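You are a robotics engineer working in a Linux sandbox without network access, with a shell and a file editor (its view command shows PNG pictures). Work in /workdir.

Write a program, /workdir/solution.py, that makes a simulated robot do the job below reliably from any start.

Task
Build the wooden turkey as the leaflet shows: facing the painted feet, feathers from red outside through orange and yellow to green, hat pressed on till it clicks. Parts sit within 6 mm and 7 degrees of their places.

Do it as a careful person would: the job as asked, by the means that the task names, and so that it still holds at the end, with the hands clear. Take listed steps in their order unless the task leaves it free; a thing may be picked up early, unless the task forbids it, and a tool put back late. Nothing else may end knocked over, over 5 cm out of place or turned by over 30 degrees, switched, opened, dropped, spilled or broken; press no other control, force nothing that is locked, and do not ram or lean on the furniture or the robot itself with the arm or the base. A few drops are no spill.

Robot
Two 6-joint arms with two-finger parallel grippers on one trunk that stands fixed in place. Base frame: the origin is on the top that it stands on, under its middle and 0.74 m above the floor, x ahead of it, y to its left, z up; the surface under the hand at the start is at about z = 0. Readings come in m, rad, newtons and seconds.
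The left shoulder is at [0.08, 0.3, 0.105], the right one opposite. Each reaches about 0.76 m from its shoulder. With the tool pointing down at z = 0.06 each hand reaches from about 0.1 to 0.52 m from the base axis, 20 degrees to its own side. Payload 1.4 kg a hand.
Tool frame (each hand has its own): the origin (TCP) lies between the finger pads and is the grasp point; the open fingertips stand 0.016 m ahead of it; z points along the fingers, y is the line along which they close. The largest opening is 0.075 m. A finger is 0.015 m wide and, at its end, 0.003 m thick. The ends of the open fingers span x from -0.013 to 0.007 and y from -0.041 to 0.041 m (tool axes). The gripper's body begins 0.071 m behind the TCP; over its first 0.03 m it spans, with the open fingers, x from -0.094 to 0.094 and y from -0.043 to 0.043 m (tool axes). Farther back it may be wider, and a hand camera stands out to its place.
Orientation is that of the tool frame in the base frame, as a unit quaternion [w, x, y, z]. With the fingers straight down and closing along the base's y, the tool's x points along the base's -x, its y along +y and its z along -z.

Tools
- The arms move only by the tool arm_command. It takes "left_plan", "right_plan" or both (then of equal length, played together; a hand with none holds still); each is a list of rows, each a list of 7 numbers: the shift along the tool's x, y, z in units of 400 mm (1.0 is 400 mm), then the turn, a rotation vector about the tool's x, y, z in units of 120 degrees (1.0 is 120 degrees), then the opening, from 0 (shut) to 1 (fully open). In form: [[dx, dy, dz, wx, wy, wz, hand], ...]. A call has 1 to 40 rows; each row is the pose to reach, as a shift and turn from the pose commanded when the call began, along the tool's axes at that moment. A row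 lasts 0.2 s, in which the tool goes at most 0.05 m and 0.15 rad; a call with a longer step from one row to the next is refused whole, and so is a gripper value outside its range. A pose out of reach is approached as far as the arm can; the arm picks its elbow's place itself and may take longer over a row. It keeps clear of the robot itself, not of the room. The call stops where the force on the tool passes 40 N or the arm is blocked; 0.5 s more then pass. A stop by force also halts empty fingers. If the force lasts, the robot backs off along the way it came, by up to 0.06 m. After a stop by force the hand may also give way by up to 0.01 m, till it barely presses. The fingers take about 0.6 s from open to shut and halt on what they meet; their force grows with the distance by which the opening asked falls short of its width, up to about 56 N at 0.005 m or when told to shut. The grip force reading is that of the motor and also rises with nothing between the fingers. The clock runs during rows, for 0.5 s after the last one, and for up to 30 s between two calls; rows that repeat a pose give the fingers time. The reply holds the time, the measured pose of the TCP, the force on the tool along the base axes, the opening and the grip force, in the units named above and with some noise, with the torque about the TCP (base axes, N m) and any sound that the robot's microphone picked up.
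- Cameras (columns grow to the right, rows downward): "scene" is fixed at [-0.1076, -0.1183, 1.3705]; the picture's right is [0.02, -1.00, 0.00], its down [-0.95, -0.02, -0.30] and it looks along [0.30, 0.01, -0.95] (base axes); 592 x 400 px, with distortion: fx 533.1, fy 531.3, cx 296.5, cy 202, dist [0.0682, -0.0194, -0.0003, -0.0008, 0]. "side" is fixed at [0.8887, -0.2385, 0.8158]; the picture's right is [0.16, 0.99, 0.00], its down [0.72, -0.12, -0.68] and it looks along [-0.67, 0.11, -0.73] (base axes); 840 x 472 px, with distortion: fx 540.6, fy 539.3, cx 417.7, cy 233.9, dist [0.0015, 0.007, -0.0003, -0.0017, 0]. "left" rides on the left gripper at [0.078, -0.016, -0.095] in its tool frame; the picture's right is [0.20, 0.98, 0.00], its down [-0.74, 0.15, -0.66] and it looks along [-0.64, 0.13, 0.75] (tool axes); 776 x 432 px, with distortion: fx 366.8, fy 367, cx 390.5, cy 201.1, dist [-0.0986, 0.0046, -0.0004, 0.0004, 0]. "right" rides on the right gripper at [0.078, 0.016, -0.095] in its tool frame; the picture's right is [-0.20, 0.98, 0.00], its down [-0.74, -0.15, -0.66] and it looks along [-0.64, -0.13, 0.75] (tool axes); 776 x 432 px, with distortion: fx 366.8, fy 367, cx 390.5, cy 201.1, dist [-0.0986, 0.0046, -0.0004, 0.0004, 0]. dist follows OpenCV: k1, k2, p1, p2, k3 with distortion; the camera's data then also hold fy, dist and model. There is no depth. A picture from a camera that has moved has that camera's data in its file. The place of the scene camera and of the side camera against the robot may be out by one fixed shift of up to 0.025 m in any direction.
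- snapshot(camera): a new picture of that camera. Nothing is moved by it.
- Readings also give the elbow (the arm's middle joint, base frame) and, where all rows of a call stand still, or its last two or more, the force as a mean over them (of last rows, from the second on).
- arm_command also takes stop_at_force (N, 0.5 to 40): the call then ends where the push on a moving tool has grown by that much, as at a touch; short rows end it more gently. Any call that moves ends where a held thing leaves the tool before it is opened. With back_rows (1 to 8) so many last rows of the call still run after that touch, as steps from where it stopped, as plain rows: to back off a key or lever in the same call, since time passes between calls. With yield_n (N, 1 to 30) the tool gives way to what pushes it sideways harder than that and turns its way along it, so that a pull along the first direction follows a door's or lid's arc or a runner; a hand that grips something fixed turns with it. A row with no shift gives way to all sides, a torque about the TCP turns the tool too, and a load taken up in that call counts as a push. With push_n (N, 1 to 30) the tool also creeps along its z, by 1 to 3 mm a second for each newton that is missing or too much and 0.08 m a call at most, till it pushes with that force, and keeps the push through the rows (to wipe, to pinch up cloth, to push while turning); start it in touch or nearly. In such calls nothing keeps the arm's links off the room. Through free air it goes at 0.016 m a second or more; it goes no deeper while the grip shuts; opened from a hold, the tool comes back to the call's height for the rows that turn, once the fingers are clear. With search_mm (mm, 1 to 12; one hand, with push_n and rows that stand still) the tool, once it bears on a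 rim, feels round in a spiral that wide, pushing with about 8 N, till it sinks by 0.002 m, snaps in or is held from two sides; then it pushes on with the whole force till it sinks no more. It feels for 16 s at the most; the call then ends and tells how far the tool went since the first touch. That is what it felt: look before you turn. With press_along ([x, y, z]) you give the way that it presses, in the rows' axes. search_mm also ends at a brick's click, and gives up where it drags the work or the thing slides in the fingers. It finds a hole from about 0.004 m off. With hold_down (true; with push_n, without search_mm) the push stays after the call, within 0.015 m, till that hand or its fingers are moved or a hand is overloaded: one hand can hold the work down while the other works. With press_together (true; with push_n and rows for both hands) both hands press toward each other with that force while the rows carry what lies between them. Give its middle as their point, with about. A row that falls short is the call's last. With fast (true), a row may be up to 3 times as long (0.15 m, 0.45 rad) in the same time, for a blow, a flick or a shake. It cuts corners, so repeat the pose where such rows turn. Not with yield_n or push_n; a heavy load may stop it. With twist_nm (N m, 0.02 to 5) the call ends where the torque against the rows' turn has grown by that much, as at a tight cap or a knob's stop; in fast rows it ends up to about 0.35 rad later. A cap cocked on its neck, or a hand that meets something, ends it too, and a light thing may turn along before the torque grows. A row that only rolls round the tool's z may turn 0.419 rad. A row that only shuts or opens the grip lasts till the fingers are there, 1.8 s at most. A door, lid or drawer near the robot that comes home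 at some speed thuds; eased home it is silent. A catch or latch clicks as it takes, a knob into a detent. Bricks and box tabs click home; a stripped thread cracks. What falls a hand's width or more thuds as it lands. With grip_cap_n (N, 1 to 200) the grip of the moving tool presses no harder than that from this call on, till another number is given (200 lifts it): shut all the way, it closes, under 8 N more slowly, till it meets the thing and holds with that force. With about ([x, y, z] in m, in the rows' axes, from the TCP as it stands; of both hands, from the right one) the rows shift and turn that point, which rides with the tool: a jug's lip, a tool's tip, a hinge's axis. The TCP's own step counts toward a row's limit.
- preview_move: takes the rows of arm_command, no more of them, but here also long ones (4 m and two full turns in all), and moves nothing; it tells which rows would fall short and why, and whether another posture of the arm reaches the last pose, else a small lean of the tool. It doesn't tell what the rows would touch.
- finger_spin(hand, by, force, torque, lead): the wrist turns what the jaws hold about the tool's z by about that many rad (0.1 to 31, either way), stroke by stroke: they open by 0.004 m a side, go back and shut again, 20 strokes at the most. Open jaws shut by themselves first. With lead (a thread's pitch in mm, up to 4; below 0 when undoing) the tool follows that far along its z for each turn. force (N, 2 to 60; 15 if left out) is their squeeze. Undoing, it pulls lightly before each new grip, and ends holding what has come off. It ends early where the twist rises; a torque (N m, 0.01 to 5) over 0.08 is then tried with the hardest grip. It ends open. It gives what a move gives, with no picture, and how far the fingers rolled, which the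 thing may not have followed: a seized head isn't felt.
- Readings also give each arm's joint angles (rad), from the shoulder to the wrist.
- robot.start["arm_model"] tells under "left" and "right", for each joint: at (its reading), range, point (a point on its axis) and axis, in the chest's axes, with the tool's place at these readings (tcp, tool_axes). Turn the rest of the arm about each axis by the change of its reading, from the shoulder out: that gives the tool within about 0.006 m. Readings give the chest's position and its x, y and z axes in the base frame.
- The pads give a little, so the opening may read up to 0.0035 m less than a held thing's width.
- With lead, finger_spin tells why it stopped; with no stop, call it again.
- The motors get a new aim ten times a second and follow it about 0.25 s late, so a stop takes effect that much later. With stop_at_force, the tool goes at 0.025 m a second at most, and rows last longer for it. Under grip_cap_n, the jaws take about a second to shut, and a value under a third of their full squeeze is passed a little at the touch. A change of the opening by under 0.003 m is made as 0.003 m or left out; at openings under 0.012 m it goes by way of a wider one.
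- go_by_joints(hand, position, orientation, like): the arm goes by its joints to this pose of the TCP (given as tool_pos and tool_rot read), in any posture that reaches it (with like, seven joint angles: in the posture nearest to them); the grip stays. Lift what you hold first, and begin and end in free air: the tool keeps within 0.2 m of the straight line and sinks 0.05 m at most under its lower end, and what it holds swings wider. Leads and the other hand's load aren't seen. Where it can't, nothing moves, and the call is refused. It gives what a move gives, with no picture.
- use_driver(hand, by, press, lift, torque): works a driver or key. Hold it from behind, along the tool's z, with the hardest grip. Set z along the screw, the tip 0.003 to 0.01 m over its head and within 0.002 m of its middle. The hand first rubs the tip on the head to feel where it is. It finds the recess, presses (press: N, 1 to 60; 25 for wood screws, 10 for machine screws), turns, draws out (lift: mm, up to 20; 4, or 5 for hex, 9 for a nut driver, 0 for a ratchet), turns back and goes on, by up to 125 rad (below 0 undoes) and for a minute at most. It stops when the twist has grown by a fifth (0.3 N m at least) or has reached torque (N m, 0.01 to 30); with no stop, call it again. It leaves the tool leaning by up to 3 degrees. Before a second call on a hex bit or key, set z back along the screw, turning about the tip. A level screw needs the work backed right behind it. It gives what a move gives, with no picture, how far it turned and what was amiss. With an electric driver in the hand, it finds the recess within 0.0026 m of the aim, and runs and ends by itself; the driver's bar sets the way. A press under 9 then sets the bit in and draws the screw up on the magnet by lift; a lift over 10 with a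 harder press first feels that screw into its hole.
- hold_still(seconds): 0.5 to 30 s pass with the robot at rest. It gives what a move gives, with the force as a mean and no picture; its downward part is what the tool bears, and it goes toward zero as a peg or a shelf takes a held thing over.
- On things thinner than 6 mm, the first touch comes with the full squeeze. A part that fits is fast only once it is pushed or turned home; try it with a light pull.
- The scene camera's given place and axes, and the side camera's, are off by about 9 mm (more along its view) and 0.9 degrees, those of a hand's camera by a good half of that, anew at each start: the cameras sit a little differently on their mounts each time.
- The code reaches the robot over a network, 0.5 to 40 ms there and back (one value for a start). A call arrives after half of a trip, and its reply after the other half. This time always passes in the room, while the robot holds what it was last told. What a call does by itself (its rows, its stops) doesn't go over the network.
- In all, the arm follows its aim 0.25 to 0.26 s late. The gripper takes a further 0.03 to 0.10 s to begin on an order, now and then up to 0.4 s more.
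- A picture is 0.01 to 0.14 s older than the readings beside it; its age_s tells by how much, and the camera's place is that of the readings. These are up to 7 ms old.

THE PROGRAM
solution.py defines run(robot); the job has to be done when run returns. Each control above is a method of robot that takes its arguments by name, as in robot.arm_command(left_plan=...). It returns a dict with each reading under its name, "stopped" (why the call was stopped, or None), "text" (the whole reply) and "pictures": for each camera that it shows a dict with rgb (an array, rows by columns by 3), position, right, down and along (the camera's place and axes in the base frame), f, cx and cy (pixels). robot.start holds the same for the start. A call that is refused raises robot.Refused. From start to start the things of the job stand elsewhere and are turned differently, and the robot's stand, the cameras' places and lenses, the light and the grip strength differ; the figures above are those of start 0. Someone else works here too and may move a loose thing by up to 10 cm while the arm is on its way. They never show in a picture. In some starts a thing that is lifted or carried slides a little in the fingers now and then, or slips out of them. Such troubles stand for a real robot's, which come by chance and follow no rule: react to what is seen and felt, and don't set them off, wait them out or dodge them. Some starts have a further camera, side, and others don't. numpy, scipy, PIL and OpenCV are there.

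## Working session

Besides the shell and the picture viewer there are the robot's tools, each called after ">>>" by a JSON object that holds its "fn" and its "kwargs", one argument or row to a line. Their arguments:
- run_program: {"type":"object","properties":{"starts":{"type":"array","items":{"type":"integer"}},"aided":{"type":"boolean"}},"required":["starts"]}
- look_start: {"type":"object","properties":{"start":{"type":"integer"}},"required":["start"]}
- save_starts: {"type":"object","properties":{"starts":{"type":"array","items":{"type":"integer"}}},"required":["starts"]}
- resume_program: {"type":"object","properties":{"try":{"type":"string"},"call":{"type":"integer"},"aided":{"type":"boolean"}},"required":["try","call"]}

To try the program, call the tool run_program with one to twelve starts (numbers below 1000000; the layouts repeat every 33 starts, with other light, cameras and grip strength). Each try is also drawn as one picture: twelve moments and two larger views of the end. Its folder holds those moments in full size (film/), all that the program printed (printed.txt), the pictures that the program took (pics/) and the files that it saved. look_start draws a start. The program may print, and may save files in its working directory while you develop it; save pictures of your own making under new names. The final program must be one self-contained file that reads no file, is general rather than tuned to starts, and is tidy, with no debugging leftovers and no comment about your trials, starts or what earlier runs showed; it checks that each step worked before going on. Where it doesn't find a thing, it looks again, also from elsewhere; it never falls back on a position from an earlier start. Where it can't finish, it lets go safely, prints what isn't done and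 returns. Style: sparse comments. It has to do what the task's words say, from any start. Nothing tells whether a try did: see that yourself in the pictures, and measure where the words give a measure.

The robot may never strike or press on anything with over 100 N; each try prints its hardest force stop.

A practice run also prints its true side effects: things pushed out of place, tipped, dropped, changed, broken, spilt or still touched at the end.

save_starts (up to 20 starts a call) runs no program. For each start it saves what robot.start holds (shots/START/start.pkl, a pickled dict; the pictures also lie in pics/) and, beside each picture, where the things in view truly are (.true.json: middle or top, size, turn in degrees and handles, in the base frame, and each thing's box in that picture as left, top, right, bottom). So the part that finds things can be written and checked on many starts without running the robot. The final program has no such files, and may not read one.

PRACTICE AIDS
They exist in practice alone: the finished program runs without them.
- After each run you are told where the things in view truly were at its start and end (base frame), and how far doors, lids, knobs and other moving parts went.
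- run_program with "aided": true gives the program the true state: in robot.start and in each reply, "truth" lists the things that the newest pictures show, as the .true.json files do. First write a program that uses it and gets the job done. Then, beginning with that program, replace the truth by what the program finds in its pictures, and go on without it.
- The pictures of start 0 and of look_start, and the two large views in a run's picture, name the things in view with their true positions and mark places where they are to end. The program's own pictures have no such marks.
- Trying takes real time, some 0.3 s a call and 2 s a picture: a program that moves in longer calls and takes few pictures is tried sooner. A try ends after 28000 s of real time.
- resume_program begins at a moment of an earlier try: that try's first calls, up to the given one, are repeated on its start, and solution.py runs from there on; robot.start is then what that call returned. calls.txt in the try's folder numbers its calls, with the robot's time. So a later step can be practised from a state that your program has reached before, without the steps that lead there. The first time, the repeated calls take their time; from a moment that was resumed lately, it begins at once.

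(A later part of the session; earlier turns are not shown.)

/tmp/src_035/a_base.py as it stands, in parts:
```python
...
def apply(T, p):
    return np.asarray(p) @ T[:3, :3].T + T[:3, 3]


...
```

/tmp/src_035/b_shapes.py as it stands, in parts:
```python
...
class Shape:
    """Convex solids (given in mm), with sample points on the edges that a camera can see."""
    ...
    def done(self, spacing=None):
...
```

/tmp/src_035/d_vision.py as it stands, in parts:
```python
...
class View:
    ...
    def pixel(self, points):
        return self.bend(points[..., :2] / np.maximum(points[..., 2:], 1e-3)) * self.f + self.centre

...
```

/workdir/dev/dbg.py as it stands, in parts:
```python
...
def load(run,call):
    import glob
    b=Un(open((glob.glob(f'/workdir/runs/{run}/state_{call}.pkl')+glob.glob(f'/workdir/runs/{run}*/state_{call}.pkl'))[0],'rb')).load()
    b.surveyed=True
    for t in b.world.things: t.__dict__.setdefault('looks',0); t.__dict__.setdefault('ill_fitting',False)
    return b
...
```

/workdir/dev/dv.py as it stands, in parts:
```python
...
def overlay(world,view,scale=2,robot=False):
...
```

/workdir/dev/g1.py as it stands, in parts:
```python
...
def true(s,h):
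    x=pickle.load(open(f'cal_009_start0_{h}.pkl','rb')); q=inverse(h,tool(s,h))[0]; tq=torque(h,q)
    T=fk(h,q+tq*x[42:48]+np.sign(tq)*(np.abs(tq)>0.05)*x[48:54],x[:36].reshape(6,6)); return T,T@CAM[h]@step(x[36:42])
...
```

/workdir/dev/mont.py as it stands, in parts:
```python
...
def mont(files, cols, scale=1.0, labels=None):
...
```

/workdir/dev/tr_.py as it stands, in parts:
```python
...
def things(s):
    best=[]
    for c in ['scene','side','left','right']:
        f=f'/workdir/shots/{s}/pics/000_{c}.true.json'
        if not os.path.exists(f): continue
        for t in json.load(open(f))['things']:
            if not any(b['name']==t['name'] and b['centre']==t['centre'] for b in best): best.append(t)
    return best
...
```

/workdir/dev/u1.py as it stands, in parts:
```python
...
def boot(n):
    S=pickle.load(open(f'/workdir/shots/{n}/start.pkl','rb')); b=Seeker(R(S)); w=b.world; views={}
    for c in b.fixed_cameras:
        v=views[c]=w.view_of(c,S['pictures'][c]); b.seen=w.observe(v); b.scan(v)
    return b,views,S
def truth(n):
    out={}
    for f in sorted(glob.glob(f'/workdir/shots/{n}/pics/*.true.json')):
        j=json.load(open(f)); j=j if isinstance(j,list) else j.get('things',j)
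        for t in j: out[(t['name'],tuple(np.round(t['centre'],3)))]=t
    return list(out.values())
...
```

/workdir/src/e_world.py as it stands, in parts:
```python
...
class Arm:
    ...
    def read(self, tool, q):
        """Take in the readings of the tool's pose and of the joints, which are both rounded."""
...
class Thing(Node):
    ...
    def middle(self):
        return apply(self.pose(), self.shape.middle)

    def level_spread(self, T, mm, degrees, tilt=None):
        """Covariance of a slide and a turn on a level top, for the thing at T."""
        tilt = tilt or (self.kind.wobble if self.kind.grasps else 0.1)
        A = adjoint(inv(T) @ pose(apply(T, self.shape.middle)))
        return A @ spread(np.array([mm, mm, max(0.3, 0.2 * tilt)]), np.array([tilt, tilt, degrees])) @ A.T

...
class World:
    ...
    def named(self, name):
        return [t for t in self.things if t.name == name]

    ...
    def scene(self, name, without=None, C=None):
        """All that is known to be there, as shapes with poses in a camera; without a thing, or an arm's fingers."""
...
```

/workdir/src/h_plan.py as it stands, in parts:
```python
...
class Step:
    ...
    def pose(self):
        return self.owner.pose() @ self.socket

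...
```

View /tmp/m.jpg

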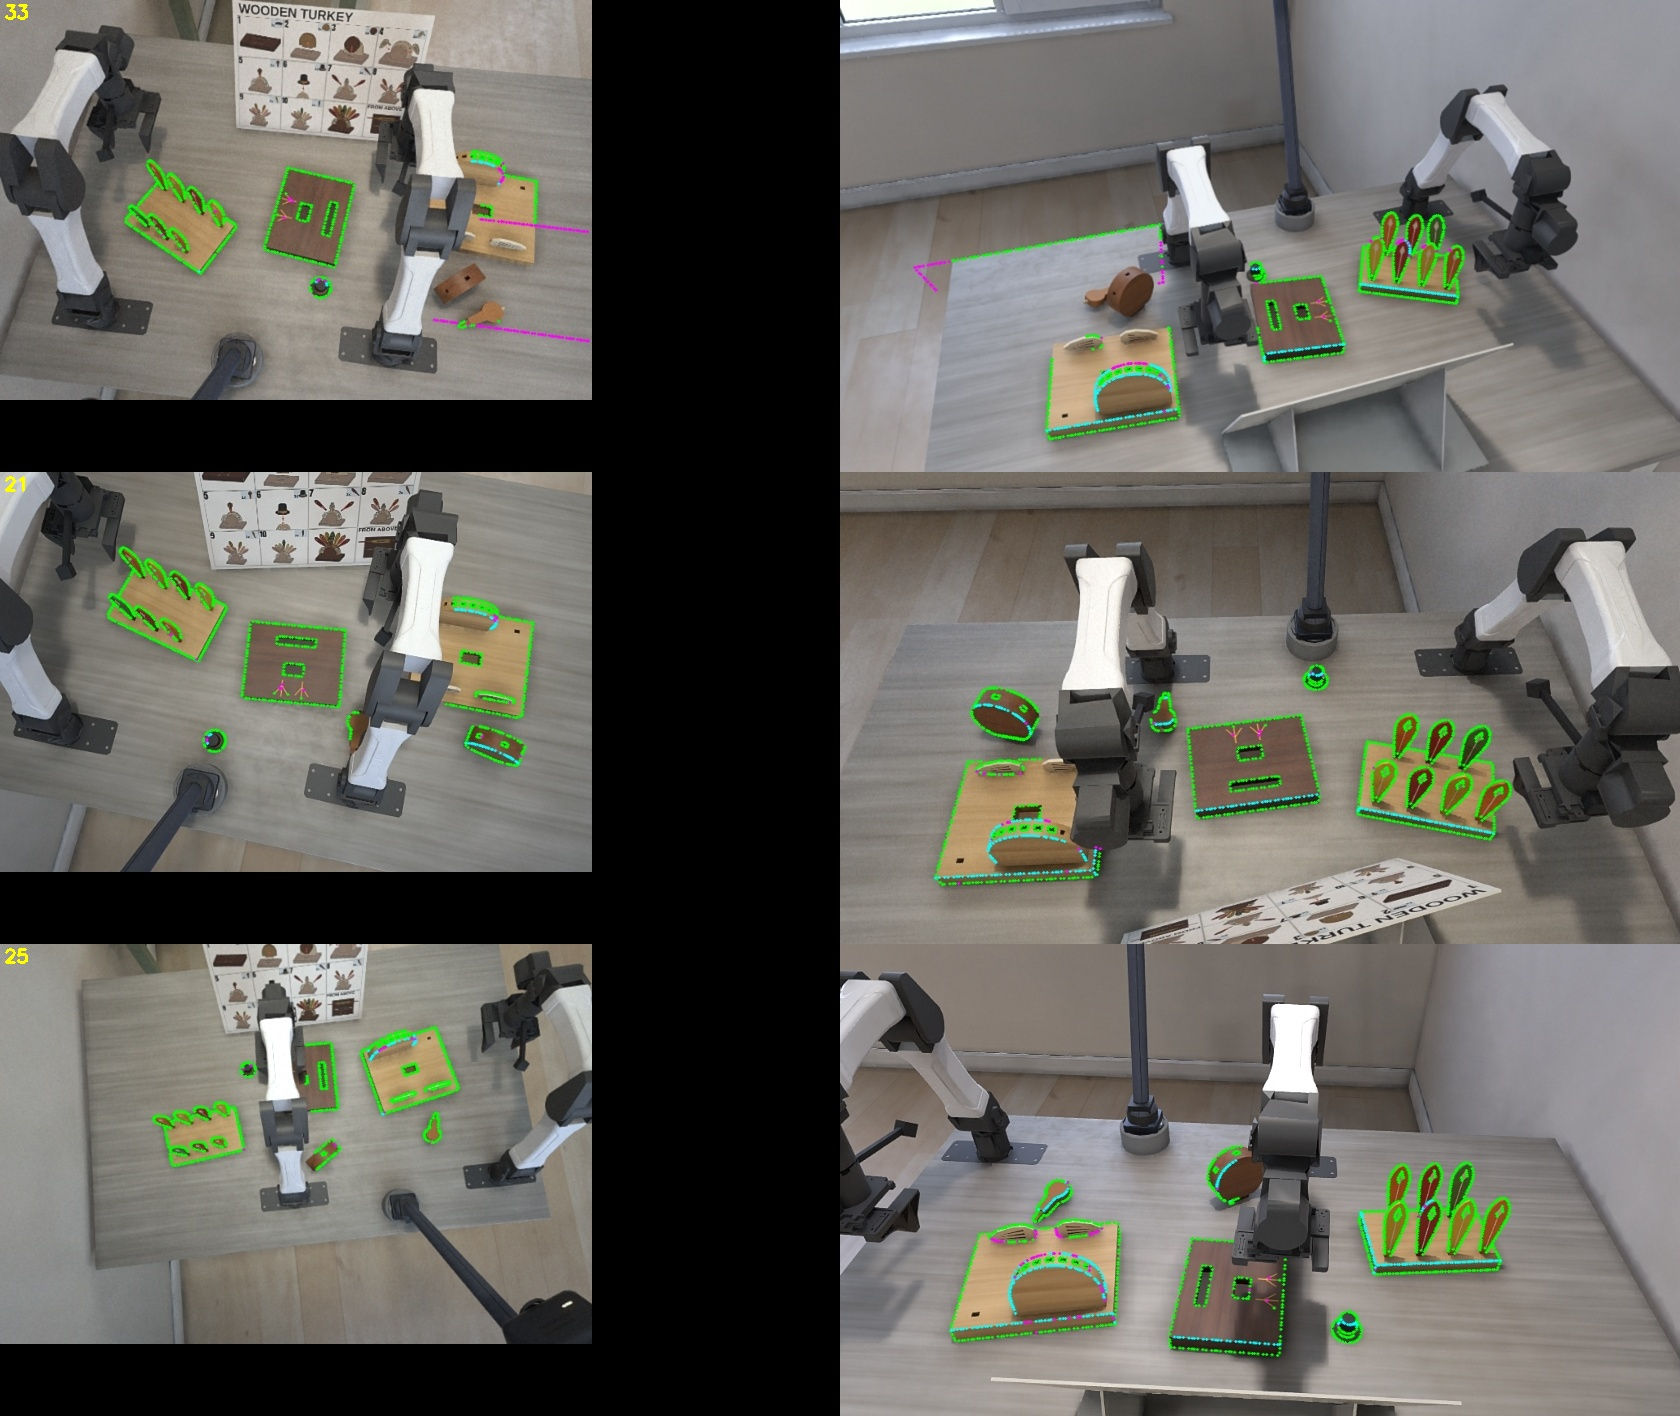

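View /tmp/m2.jpg

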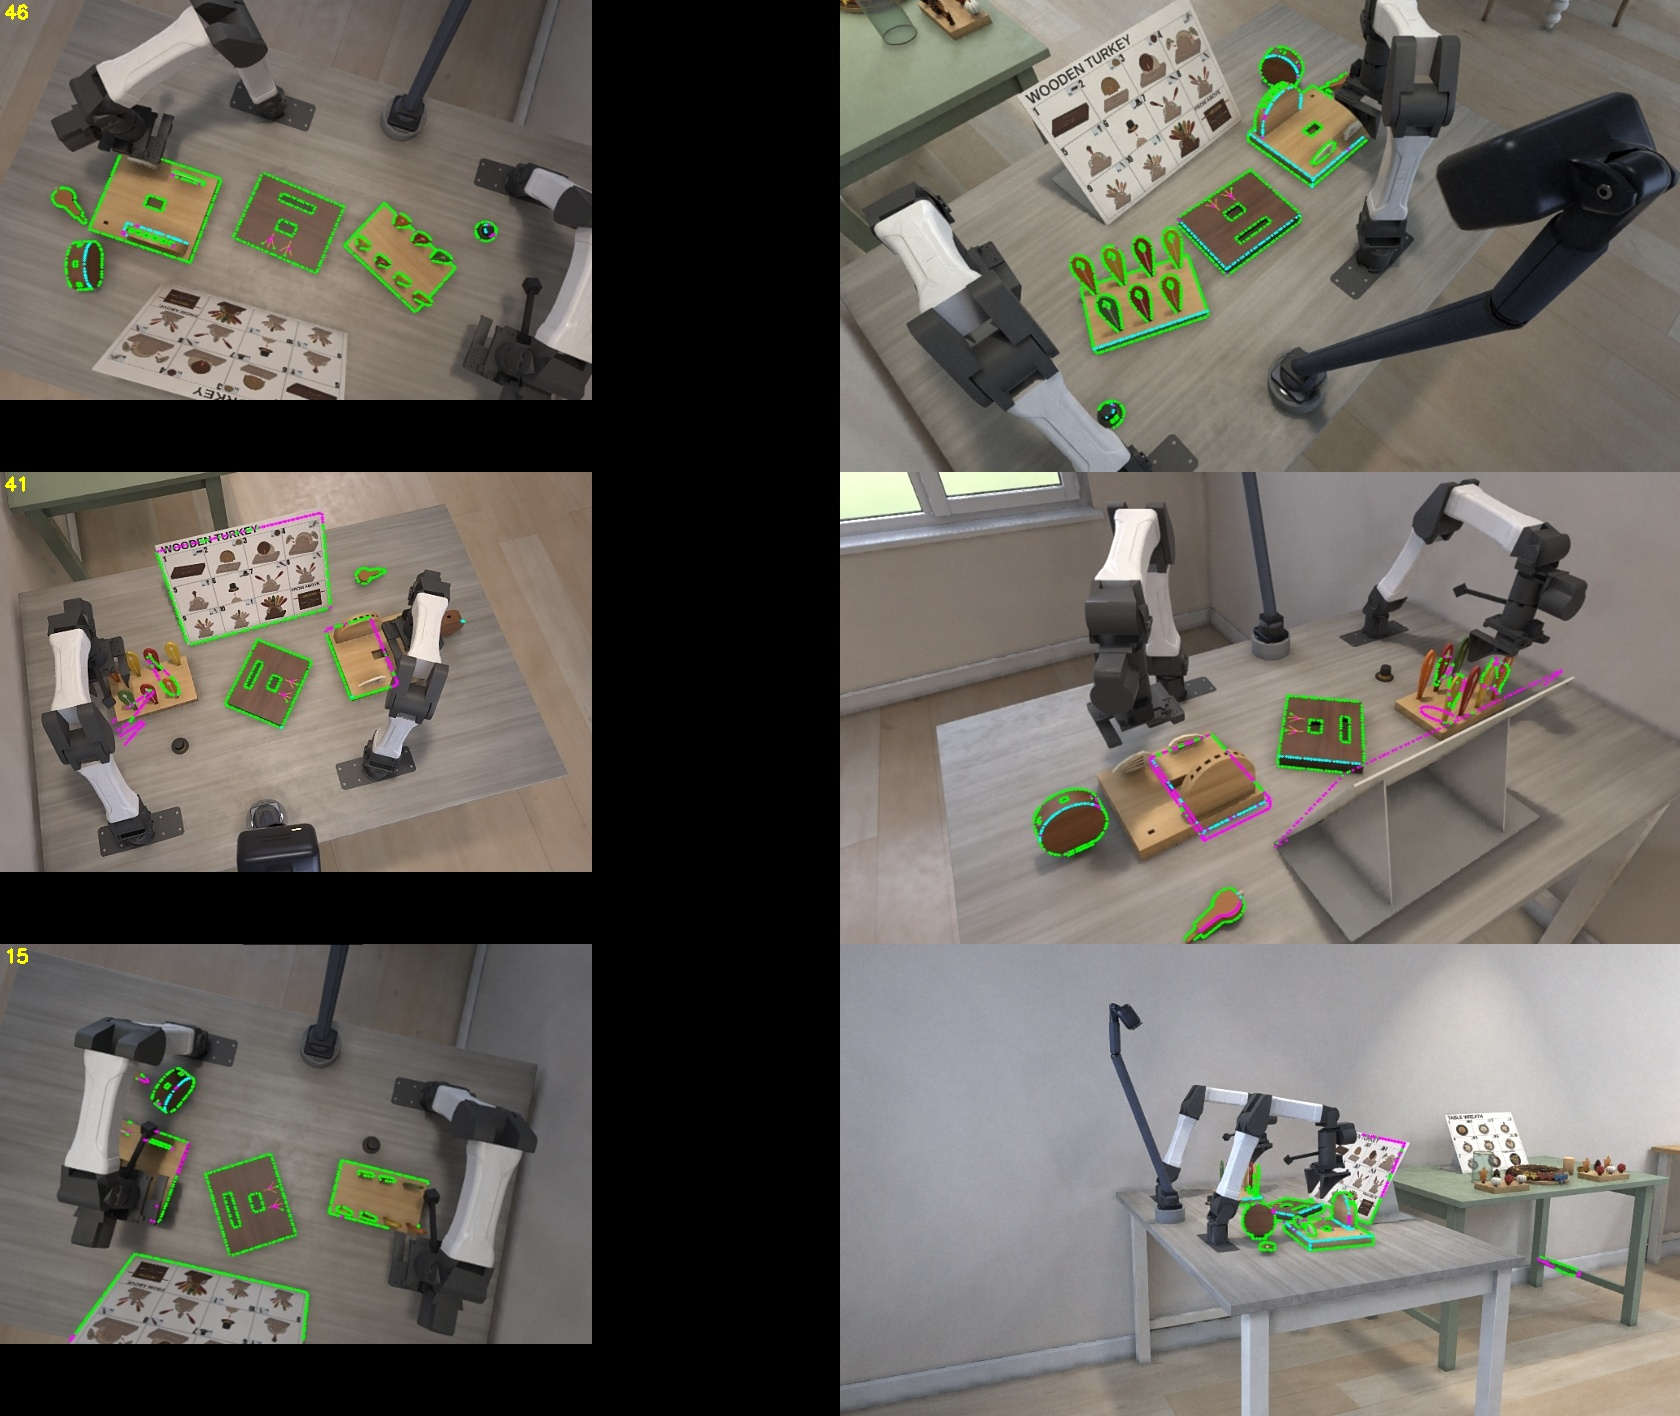

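```bash
cd /workdir; W=200 dev/L 037_start41 | grep -v "fingers [lr]" | head -40; python3 - <<'E'
import json,glob
for n in (5,25):
    f=sorted(glob.glob(f'/workdir/shots/{n}/pics/*right*.true.json'))[0]
    j=json.load(open(f)); j=j if isinstance(j,list) else j.get('things',j)
    print([t for t in j if 'leaflet' in t['name']])
E
```

```text
037_start41
 > overview call 6 
  look 7 scene red?(0/0,20,s0,x0)(0/0,20,s0,x0)(0/0,20,s3,x0) yellow-(34/5,44,s0,x2)(30/7,44,s0,x1)(39/2,44,s3,x0) orange?(36/0,11,s1,x0)(45/0,11,s1,x0)(64/0,11,s3,x0) [5 seen]
  look 8 side quiver-(29/25,190,s0,x4)(30/26,190,s0,x4)(44/40,189,s3,x4) orange?(9/0,35,s0,x0)(9/0,35,s0,x0)(9/0,35,s2,x0) [8 seen]
  FOUND yellow in side at [413.5 357.3   2.9] z [-0.6  0.8  0. ] in None was [378.3 431.    3. ]
  look 11 left  [1 seen]
  look 14 left quiver-(23/23,189,s9,x3)(37/37,190,s1,x0)(29/29,192,s9,x2) [2 seen]
  look 19 right  [1 seen]
survey done; missing ['rack', 'quiver', 'tail', 'wing', 'wing', 'red']
=== step 0 tail call 19 t=37.9 real 73
 > hunt call 19 ['rack', 'quiver', 'tail', 'wing', 'wing', 'red']
 > overview call 19 
  look 22 scene red-(0/0,38,s0,x0)(0/0,38,s0,x0)(0/0,38,s3,x0) yellow-(31/4,48,s0,x0)(29/4,48,s0,x0)(40/2,48,s3,x0) yellow?(38/8,24,s0,x0)(33/8,24,s0,x0)(42/12,24,s3,x0) [5 seen]
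  FOUND rack in scene at [ 377.1 -397.8   13. ] z [0. 0. 1.] in None was None
  FOUND tail in scene at [ 444.6 -351.3   68.8] z [-0. -0.  1.] in rack was None
  SHIFT 23 rack on table [-6.6  1.5  0.2] 2deg
  look 23 side orange-(9/0,35,s0,x0)(8/0,36,s0,x0)(21/0,42,s2,x0) [11 seen]
  FOUND quiver in side at [464.7 184.7  11. ] z [ 0. -0.  1.] in None was None
  FOUND wing in side at [ 297.2 -455.1   32.2] z [-0.  0.  1.] in rack was None
  FOUND red in side at [362.9 368.    3. ] z [ 0.5 -0.9 -0. ] in None was None
 > confirm call 23 []
 > confirm call 23 []
 > confirm call 23 []
 > confirm call 23 []
 > pick call 23 tail [ 439.4 -351.6   69.2] right at [ 6.   0.  57.2] z[ -3.   0. -10.] w24 open54 cost0.0 
  look 28 right  [4 seen]
  look 31 right  [4 seen]
  look 34 right  [4 seen]
    shortfall call 38 2.0 F [0.7, 0.1, -3.1]
    shortfall call 38 2.0 F [0.7, 0.1, -3.1]
  look 39 right tail+(93/87,226,s2,x1) [4 seen]
 > seat call 39 tail right at [ 6.2 -0.1 55.3] z[ -3.  -0. -10.] w24 open54 cost0.2
  look 42 right quiver?(45/45,179,s1,x1)(45/45,179,s1,x1)(45/45,179,s7,x1) tail+(93/87,248,s1,x1) red?(0/0,20,s1,x0)(0/0,20,s1,x0)(15/11,26,s9,x15) yellow-(12/8,69,s2,x2)(11/8,69,s2,x2)(24/11,63,s7,x8
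    tip call 42 [-1.7 -4.1  9.8] rot [-1.5  0.3  0.6] sd [0.3 0.2 0.4] F [-2.6, -2.0, -2.8]
    tip call 44 [-0.1 -1.5  0.5] rot [-0.5 -0.1  0. ] sd [0.6 0.9 0.6] F [0.0, -0.7, -0.6]
  look 45 right quiver-(43/42,164,s1,x2)(43/42,164,s1,x2)(43/43,164,s7,x1) tail+(92/86,248,s1,x0) red?(0/0,10,s1,x0)(0/0,10,s1,x0) yellow-(13/11,52,s1,x1)(13/11,52,s1,x1)(22/17,55,s7,x9) red-(11/11,38
    tip call 45 [-0.5 -2.2  0.3] rot [-0.7 -0.1 -0. ] sd [0.3 0.2 0.4] F [0.0, -0.7, -0.6]
    tip call 47 [ 0.4 -1.2  0.2] rot [-0.5 -0.1  0.1] sd [0.4 0.4 0.4] F [-0.2, 1.3, 0.7]
  look 48 right quiver-(41/41,166,s1,x2)(41/41,166,s1,x2)(41/41,166,s7,x1) tail+(93/88,248,s1,x0) red?(0/0,10,s1,x0)(0/0,10,s1,x0)(25/18,15,s8,x13) yellow-(14/10,50,s1,x0)(10/6,50,s1,x0)(29/19,55,s7,x
    tip call 48 [ 0.7 -1.1  0.1] rot [-0.5 -0.1  0.2] sd [0.2 0.2 0.3] F [-0.2, 1.3, 0.7]
[{'name': 'turkey leaflet', 'centre': [0.576, -0.16, 0.133], 'size': [0.42, 0.193, 0.265], 'yaw': -91.0, 'tilt': 0, 'foot_top_z': [0.0, 0.265], 'box': [308, 131, 826, 483]}]
[{'name': 'turkey leaflet', 'centre': [0.676, 0.244, 0.133], 'size': [0.42, 0.193, 0.265], 'yaw': -90.0, 'tilt': 0, 'foot_top_z': [0.0, 0.265], 'box': [708, 205, 828, 356]}]
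```

```bash
cd /workdir/dev; cat > u2.py <<'E'
from u1 import *
ims=[]
for n in (41,20,9,42):
    b,views,S=boot(n); w=b.world; L=w.named('leaflet')[0]
    T=[t for t in truth(n) if 'stand' in t['name']][0]; print(n,'stand off',(w.things[0].middle()-T['centre'])*1000)
    for c,v in views.items():
        px=v.pixel(apply(inv(w.cameras[c].pose())@L.pose(),L.shape.corners)); lo=np.clip(px.min(0)-20,0,None).astype(int); hi=(px.max(0)+20).astype(int)
        im=overlay(w,v,2)[lo[1]*2:hi[1]*2,lo[0]*2:hi[0]*2][:480,:560]; ims.append(im)
cv2.imwrite('/tmp/m.jpg',mont(ims,4,0.8))
E
python3 u2.py
```

```text
41 stand off [19.6 16.9 -0. ]
20 stand off [17.5 14.1 -0. ]
9 stand off [-16.3   2.4   0. ]
42 stand off [ -4.6 -18.1   0. ]
```

View /tmp/m.jpg

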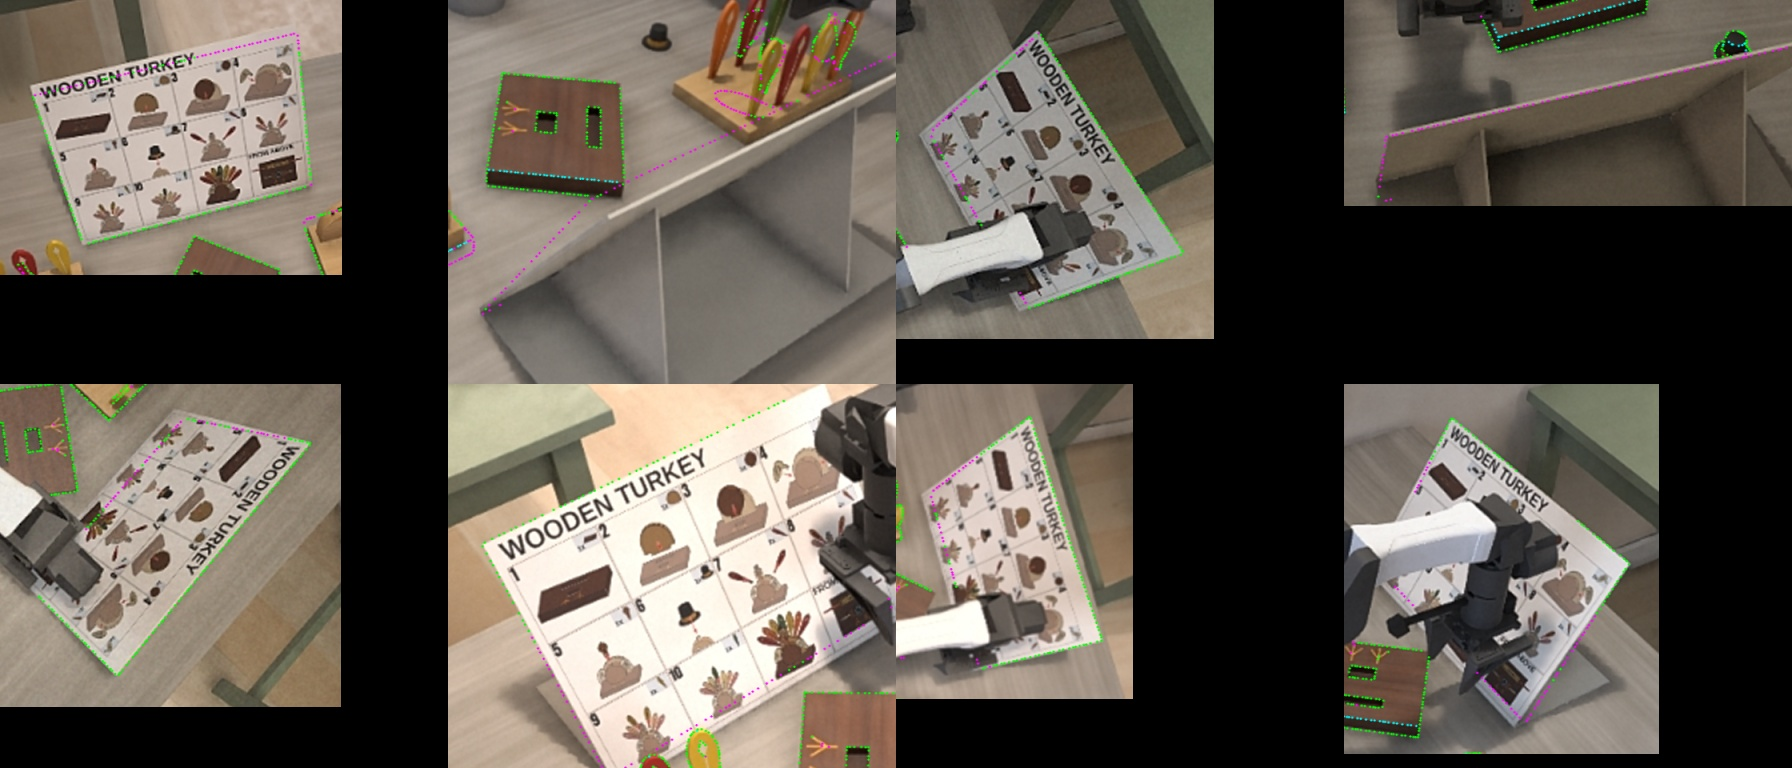

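```bash
cd /workdir/dev; cat > u3.py <<'E'
from u1 import *
import collections
res=collections.defaultdict(list)
for n in (41,20,9,42,5,24,0,1,3,6,8,11):
    b,views,S=boot(n); w=b.world; L=w.named('leaflet')[0]; T0=L.pose(); v=views['scene']; C=inv(w.cameras['scene'].pose())
    for h in (128,140,146,152,158,165,175):
      for zt in (265,):
        s=Shape().add([(x,y+d,z) for x in (-210,210) for y,z in ((-96,1),(-96+h,zt)) for d in (0,1.5)],'paper').done()
        best=max(Fit(v,s,C@T0@pose([0,dy,0]),L.level_spread(T0,10,2),w.scene('scene',L),w.rng).support for dy in (-0.02,0,0.015))
        res[h,zt].append(round(best*100))
for k,v in res.items(): print(k,v,np.mean(v))
E
python3 u3.py
```

```text
(128, 265) [71, 73, 74, 77, 88, 80, 75, 83, 70, 78, 73, 73] 76.25
(140, 265) [74, 69, 75, 81, 93, 71, 82, 94, 79, 79, 80, 68] 78.75
(146, 265) [96, 100, 80, 97, 97, 78, 99, 100, 100, 99, 97, 97] 95.0
(152, 265) [74, 77, 99, 97, 99, 98, 99, 100, 100, 88, 73, 78] 90.16666666666667
(158, 265) [70, 91, 80, 82, 96, 70, 86, 96, 81, 87, 66, 83] 82.33333333333333
(165, 265) [68, 82, 78, 81, 98, 67, 71, 90, 73, 70, 72, 71] 76.75
(175, 265) [66, 80, 72, 74, 98, 68, 72, 88, 69, 68, 80, 71] 75.5
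```

```bash
cd /workdir/dev; cat > u3.py <<'E'
from u1 import *
import collections
res=collections.defaultdict(list); ims=[]
for n in (41,20,9,42,5,24,0,1,3,6,8,11):
    b,views,S=boot(n); w=b.world; L=w.named('leaflet')[0]; T0=L.pose(); v=views['scene']; C=inv(w.cameras['scene'].pose())
    for h,z0 in ((149,1),(149,4),(149,8),(146,8),(152,8)):
        s=Shape().add([(x,y+d,z) for x in (-210,210) for y,z in ((-96,z0),(-96+h,265)) for d in (0,1.5)],'paper').done()
        f=max((Fit(v,s,C@T0@pose([0,dy,0]),L.level_spread(T0,10,2),w.scene('scene',L),w.rng) for dy in (-0.02,0,0.015)),key=lambda f:f.support)
        res[h,z0].append(round(f.support*100))
        if (h,z0)==(149,4) and n in (41,0,1,3):
            u,t=np.meshgrid(np.arange(-210,210,1.),np.linspace(1,0,300)); P=np.stack([u,-96+149*t,4+261*t],-1)/1000
            ims.append(v.read(v.rgb,v.pixel(apply(f.pose,P)))[...,::-1].astype(np.uint8))
for k,v in res.items(): print(k,v,np.mean(v))
cv2.imwrite('/tmp/m.jpg',mont(ims,2,1.5))
E
python3 u3.py
```

```text
(149, 1) [84, 79, 99, 96, 100, 96, 99, 100, 100, 100, 86, 95] 94.5
(149, 4) [95, 100, 99, 97, 99, 97, 99, 100, 100, 99, 89, 98] 97.66666666666667
(149, 8) [96, 100, 99, 97, 93, 96, 99, 100, 100, 100, 97, 98] 97.91666666666667
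(146, 8) [95, 86, 82, 81, 93, 69, 82, 92, 80, 93, 82, 93] 85.66666666666667
(152, 8) [94, 100, 100, 97, 99, 96, 99, 100, 100, 100, 91, 97] 97.75
```

View /tmp/m.jpg

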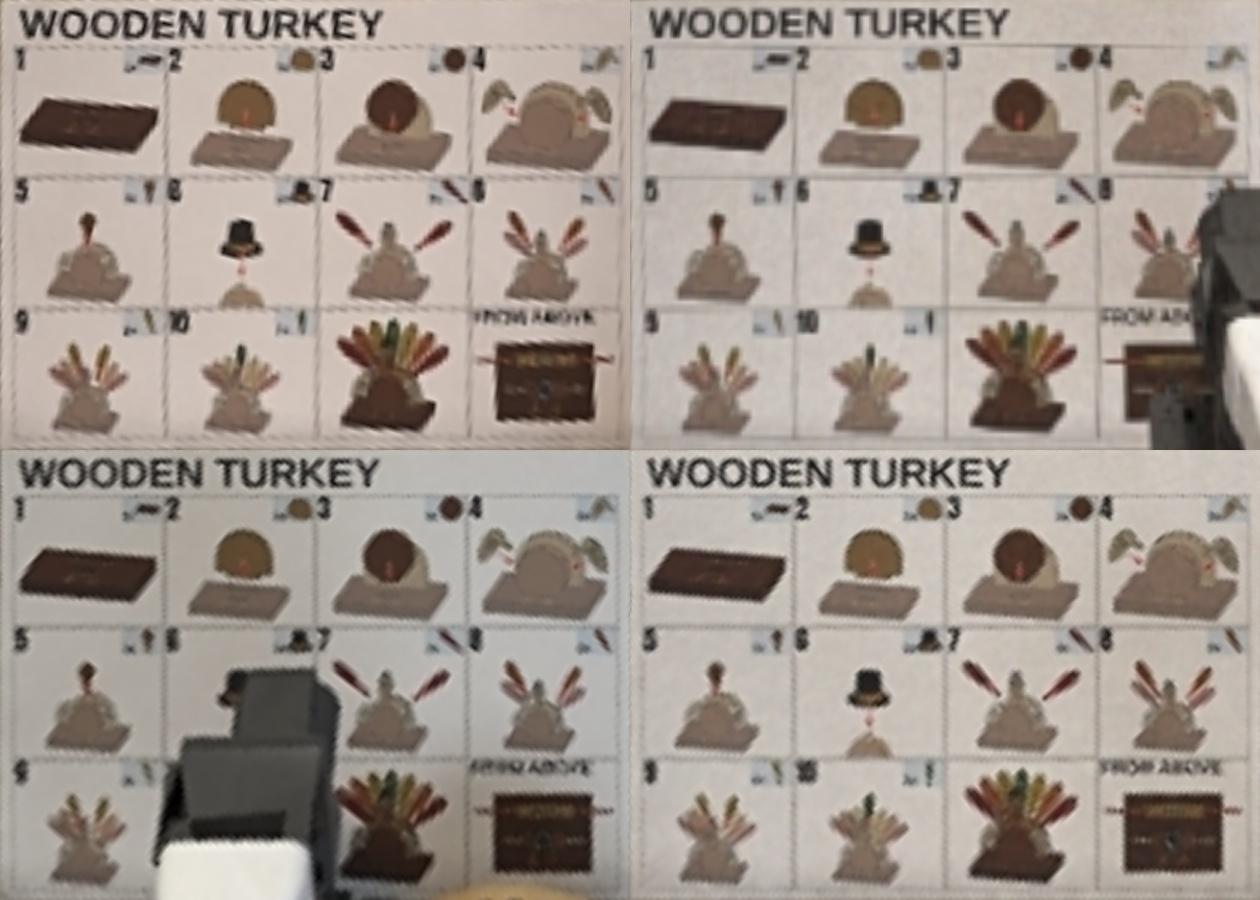

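```bash
cd /workdir; rm -rf /tmp/src_037; cp -r src /tmp/src_037; cat dev/ed.py; grep -n "^def \|^class " src/a_base.py src/b_shapes.py; sed -n '/^def apply/,/^$/p;/^def pose/,/^$/p;/^def rot(/,/^$/p;/^def inv/,/^$/p' src/a_base.py; cat src/h_plan.py | sed -n '/^class Step/,$p'
```

```text
def sub(path,a,b,cnt=1):
    path='/workdir/'+path; s=open(path).read(); assert a in s,(path,a[:70]); open(path,'w').write(s.replace(a,b,cnt))
def between(path,a,b,new):
    path='/workdir/'+path; s=open(path).read(); i=s.index(a); j=s.index(b,i+1) if b else len(s); open(path,'w').write(s[:i]+new+s[j:])
src/a_base.py:19:def unit(v):
src/a_base.py:24:def rot(w):
src/a_base.py:28:def rotvec(R):
src/a_base.py:32:def pose(p=(0, 0, 0), R=None):
src/a_base.py:40:def turn(axis, angle):
src/a_base.py:44:def inv(T):
src/a_base.py:53:def apply(T, p):
src/a_base.py:57:def step(v):
src/a_base.py:62:def unstep(T):
src/a_base.py:66:def gap(A, B):
src/a_base.py:72:def blend(A, B, s):
src/a_base.py:77:def shifted(T, d):
src/a_base.py:83:def frame(p, z, y):
src/a_base.py:90:def skew(v):
src/a_base.py:96:def adjoint(T):
src/a_base.py:104:def root(S):
src/a_base.py:109:def spread(mm, degrees):
src/a_base.py:133:def other_hand(hand):
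src/a_base.py:137:def joints_of(hand, reading):
src/a_base.py:141:def link_frames(hand, q):
src/a_base.py:160:def forward(hand, q):
src/a_base.py:164:def inverse(hand, T):
src/a_base.py:189:def joint_twists(frames):
src/a_base.py:195:def joint_loads(frames, point, force):
src/a_base.py:201:def gravity_torques(frames, load=0.0):
src/b_shapes.py:11:class Solid:
src/b_shapes.py:61:class Shape:
src/b_shapes.py:117:def lump(*solids, spacing=None, paint="black"):
src/b_shapes.py:125:def box(x, y, z):
src/b_shapes.py:129:def plate(outline, thickness):
src/b_shapes.py:133:def mirrored(half):
src/b_shapes.py:137:def arc(radius, height, start, end, count):
src/b_shapes.py:141:def drum(*rings, count=32, x=0):
src/b_shapes.py:146:def tenon(width, depth, length, chamfer=1.5):
src/b_shapes.py:151:def oblong(width, depth):
src/b_shapes.py:155:def stroke(a, b, width):
src/b_shapes.py:161:def at(x, y, z, lean=0):
src/b_shapes.py:166:def face(y):
def rot(w):
    return cv2.Rodrigues(np.asarray(w, float))[0]

def pose(p=(0, 0, 0), R=None):
    T = np.eye(4)
    T[:3, 3] = p
    if R is not None:
        T[:3, :3] = R
    return T

def inv(T):
    out = np.zeros_like(T)
    Rt = np.swapaxes(T[..., :3, :3], -1, -2)
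    out[..., :3, :3] = Rt
    out[..., :3, 3] = -(Rt @ T[..., :3, 3:])[..., 0]
    out[..., 3, 3] = 1
    return out

def apply(T, p):
    return np.asarray(p) @ T[:3, :3].T + T[:3, 3]

def inverse(hand, T):
    """Joint angles for tool poses (..., 4, 4), and their room to the joints' ends (below 0: out of reach)."""
    R = T[..., :3, :3]
    w = T[..., :3, 3] - R @ TCP - FOOT[hand]
    q0 = np.arctan2(w[..., 1], w[..., 0])
    c, s = np.cos(q0), np.sin(q0)
    zr, zn = R[..., 0, 2] * c + R[..., 1, 2] * s, -R[..., 0, 2] * s + R[..., 1, 2] * c
    pitch = np.arctan2(zr, R[..., 2, 2])
    pitch = np.where(pitch < -1.0, pitch + 2 * math.pi, pitch)
    q4 = -np.arcsin(np.clip(zn, -1, 1))
    across = np.stack([np.cos(pitch) * c, np.cos(pitch) * s, -np.sin(pitch)], -1)
    q5 = np.arctan2(-(R[..., :, 1] * across).sum(-1), (R[..., :, 0] * across).sum(-1))
    r = np.hypot(w[..., 0], w[..., 1]) - LINKS[1, 0] - LINKS[4, 2] * np.sin(pitch)
    h = w[..., 2] - LINKS[4, 2] * np.cos(pitch)
    upper = LINKS[2, 2]
    ce = (r * r + h * h - upper ** 2 - FOREARM ** 2) / (2 * upper * FOREARM)
    bend = np.arccos(np.clip(ce, -1, 1))
    q1 = np.arctan2(r, h) - np.arctan2(FOREARM * np.sin(bend), upper + FOREARM * np.cos(bend))
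    q2 = bend + CRANK
    q = np.stack([q0, q1, q2, pitch - q1 - q2, q4, q5], -1)
    room = np.minimum(q - Q_LOW, Q_HIGH - q).min(-1)
    room = np.minimum(room, np.where(ce > 1, 1 - ce - 0.2, 0.5 * (bend - 0.4)))
    return q, np.minimum(room, 4 * (np.hypot(w[..., 0], w[..., 1]) - 0.04))

class Step:
    """One step of the leaflet: a kind of part goes into a socket of another."""

    def __init__(self, world, name, owner, mouth):
        self.world, self.name, self.kind, self.owner = world, name, KINDS[name], owner
        self.socket, self.failures = self.kind.home(mouth), 0

    def pose(self):
        return self.owner.pose() @ self.socket

    def part(self):
        """The part that sits in this place, if any."""
        for thing in self.world.named(self.name):
            if thing.known() and thing.parent is self.owner:
                distance, angle = min((gap(thing.local @ t, self.socket) for t in self.kind.turns), key=lambda g: g[1])
                if distance < 0.0045 and angle < rad(10):
                    return thing
        return None

    def ends(self, thing, hand, grasps, grace=0.0):
        return holds(self.world, Site(thing, self.pose(), self.pose(), True), hand, grasps, grace)

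    def route_from_rest(self, parts):
        """The best route for one of these parts from where it is; fingers may come askew to a loose one if need be."""
        ends = [h for hand in HANDS for h in self.ends(parts[0], hand, self.kind.grasps)]
        best = None
        for grace, skews in ((0, SQUARE), (0, ASKEW), (0.002, ASKEW)):
            if best is None or best.first.cost > 2.5 and not grace:
                starts = [(t, h) for t in parts for hand in HANDS
                          for h in holds(self.world, site_of(t), hand, self.kind.grasps, grace, SQUARE if t.parent else skews)]
                best = route(self.world, starts, ends) or best
        return best

    def route_from_hand(self, arm):
        thing = arm.held
        actual = Grasp(inv(thing.local), arm.grasp.width, arm.grasp.cost)
        start = [(thing, Hold(arm.hand, actual, np.eye(4), actual.cost))]
        direct = self.ends(thing, arm.hand, [actual]) or self.ends(thing, arm.hand, [actual], 0.002)
        return route(self.world, start, direct + [h for hand in HANDS for h in self.ends(thing, hand, self.kind.grasps)])


def build_steps(world):
    stand, tail, body, head = (world.named(n)[0] for n in ("stand", "tail", "body", "head"))
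    steps = [("tail", stand, TAIL_SLOT), ("body", stand, BODY_SLOT)] + [("wing", body, s) for s in WING_SOCKETS]
    steps += [("head", body, NECK_SOCKET), ("hat", head, HAT_SEAT)]
    steps += [(FEATHERS[3 - abs(k)], tail, FAN_SOCKETS[k]) for k in (-3, 3, -2, 2, -1, 1, 0)]
    return [Step(world, *s) for s in steps]
```

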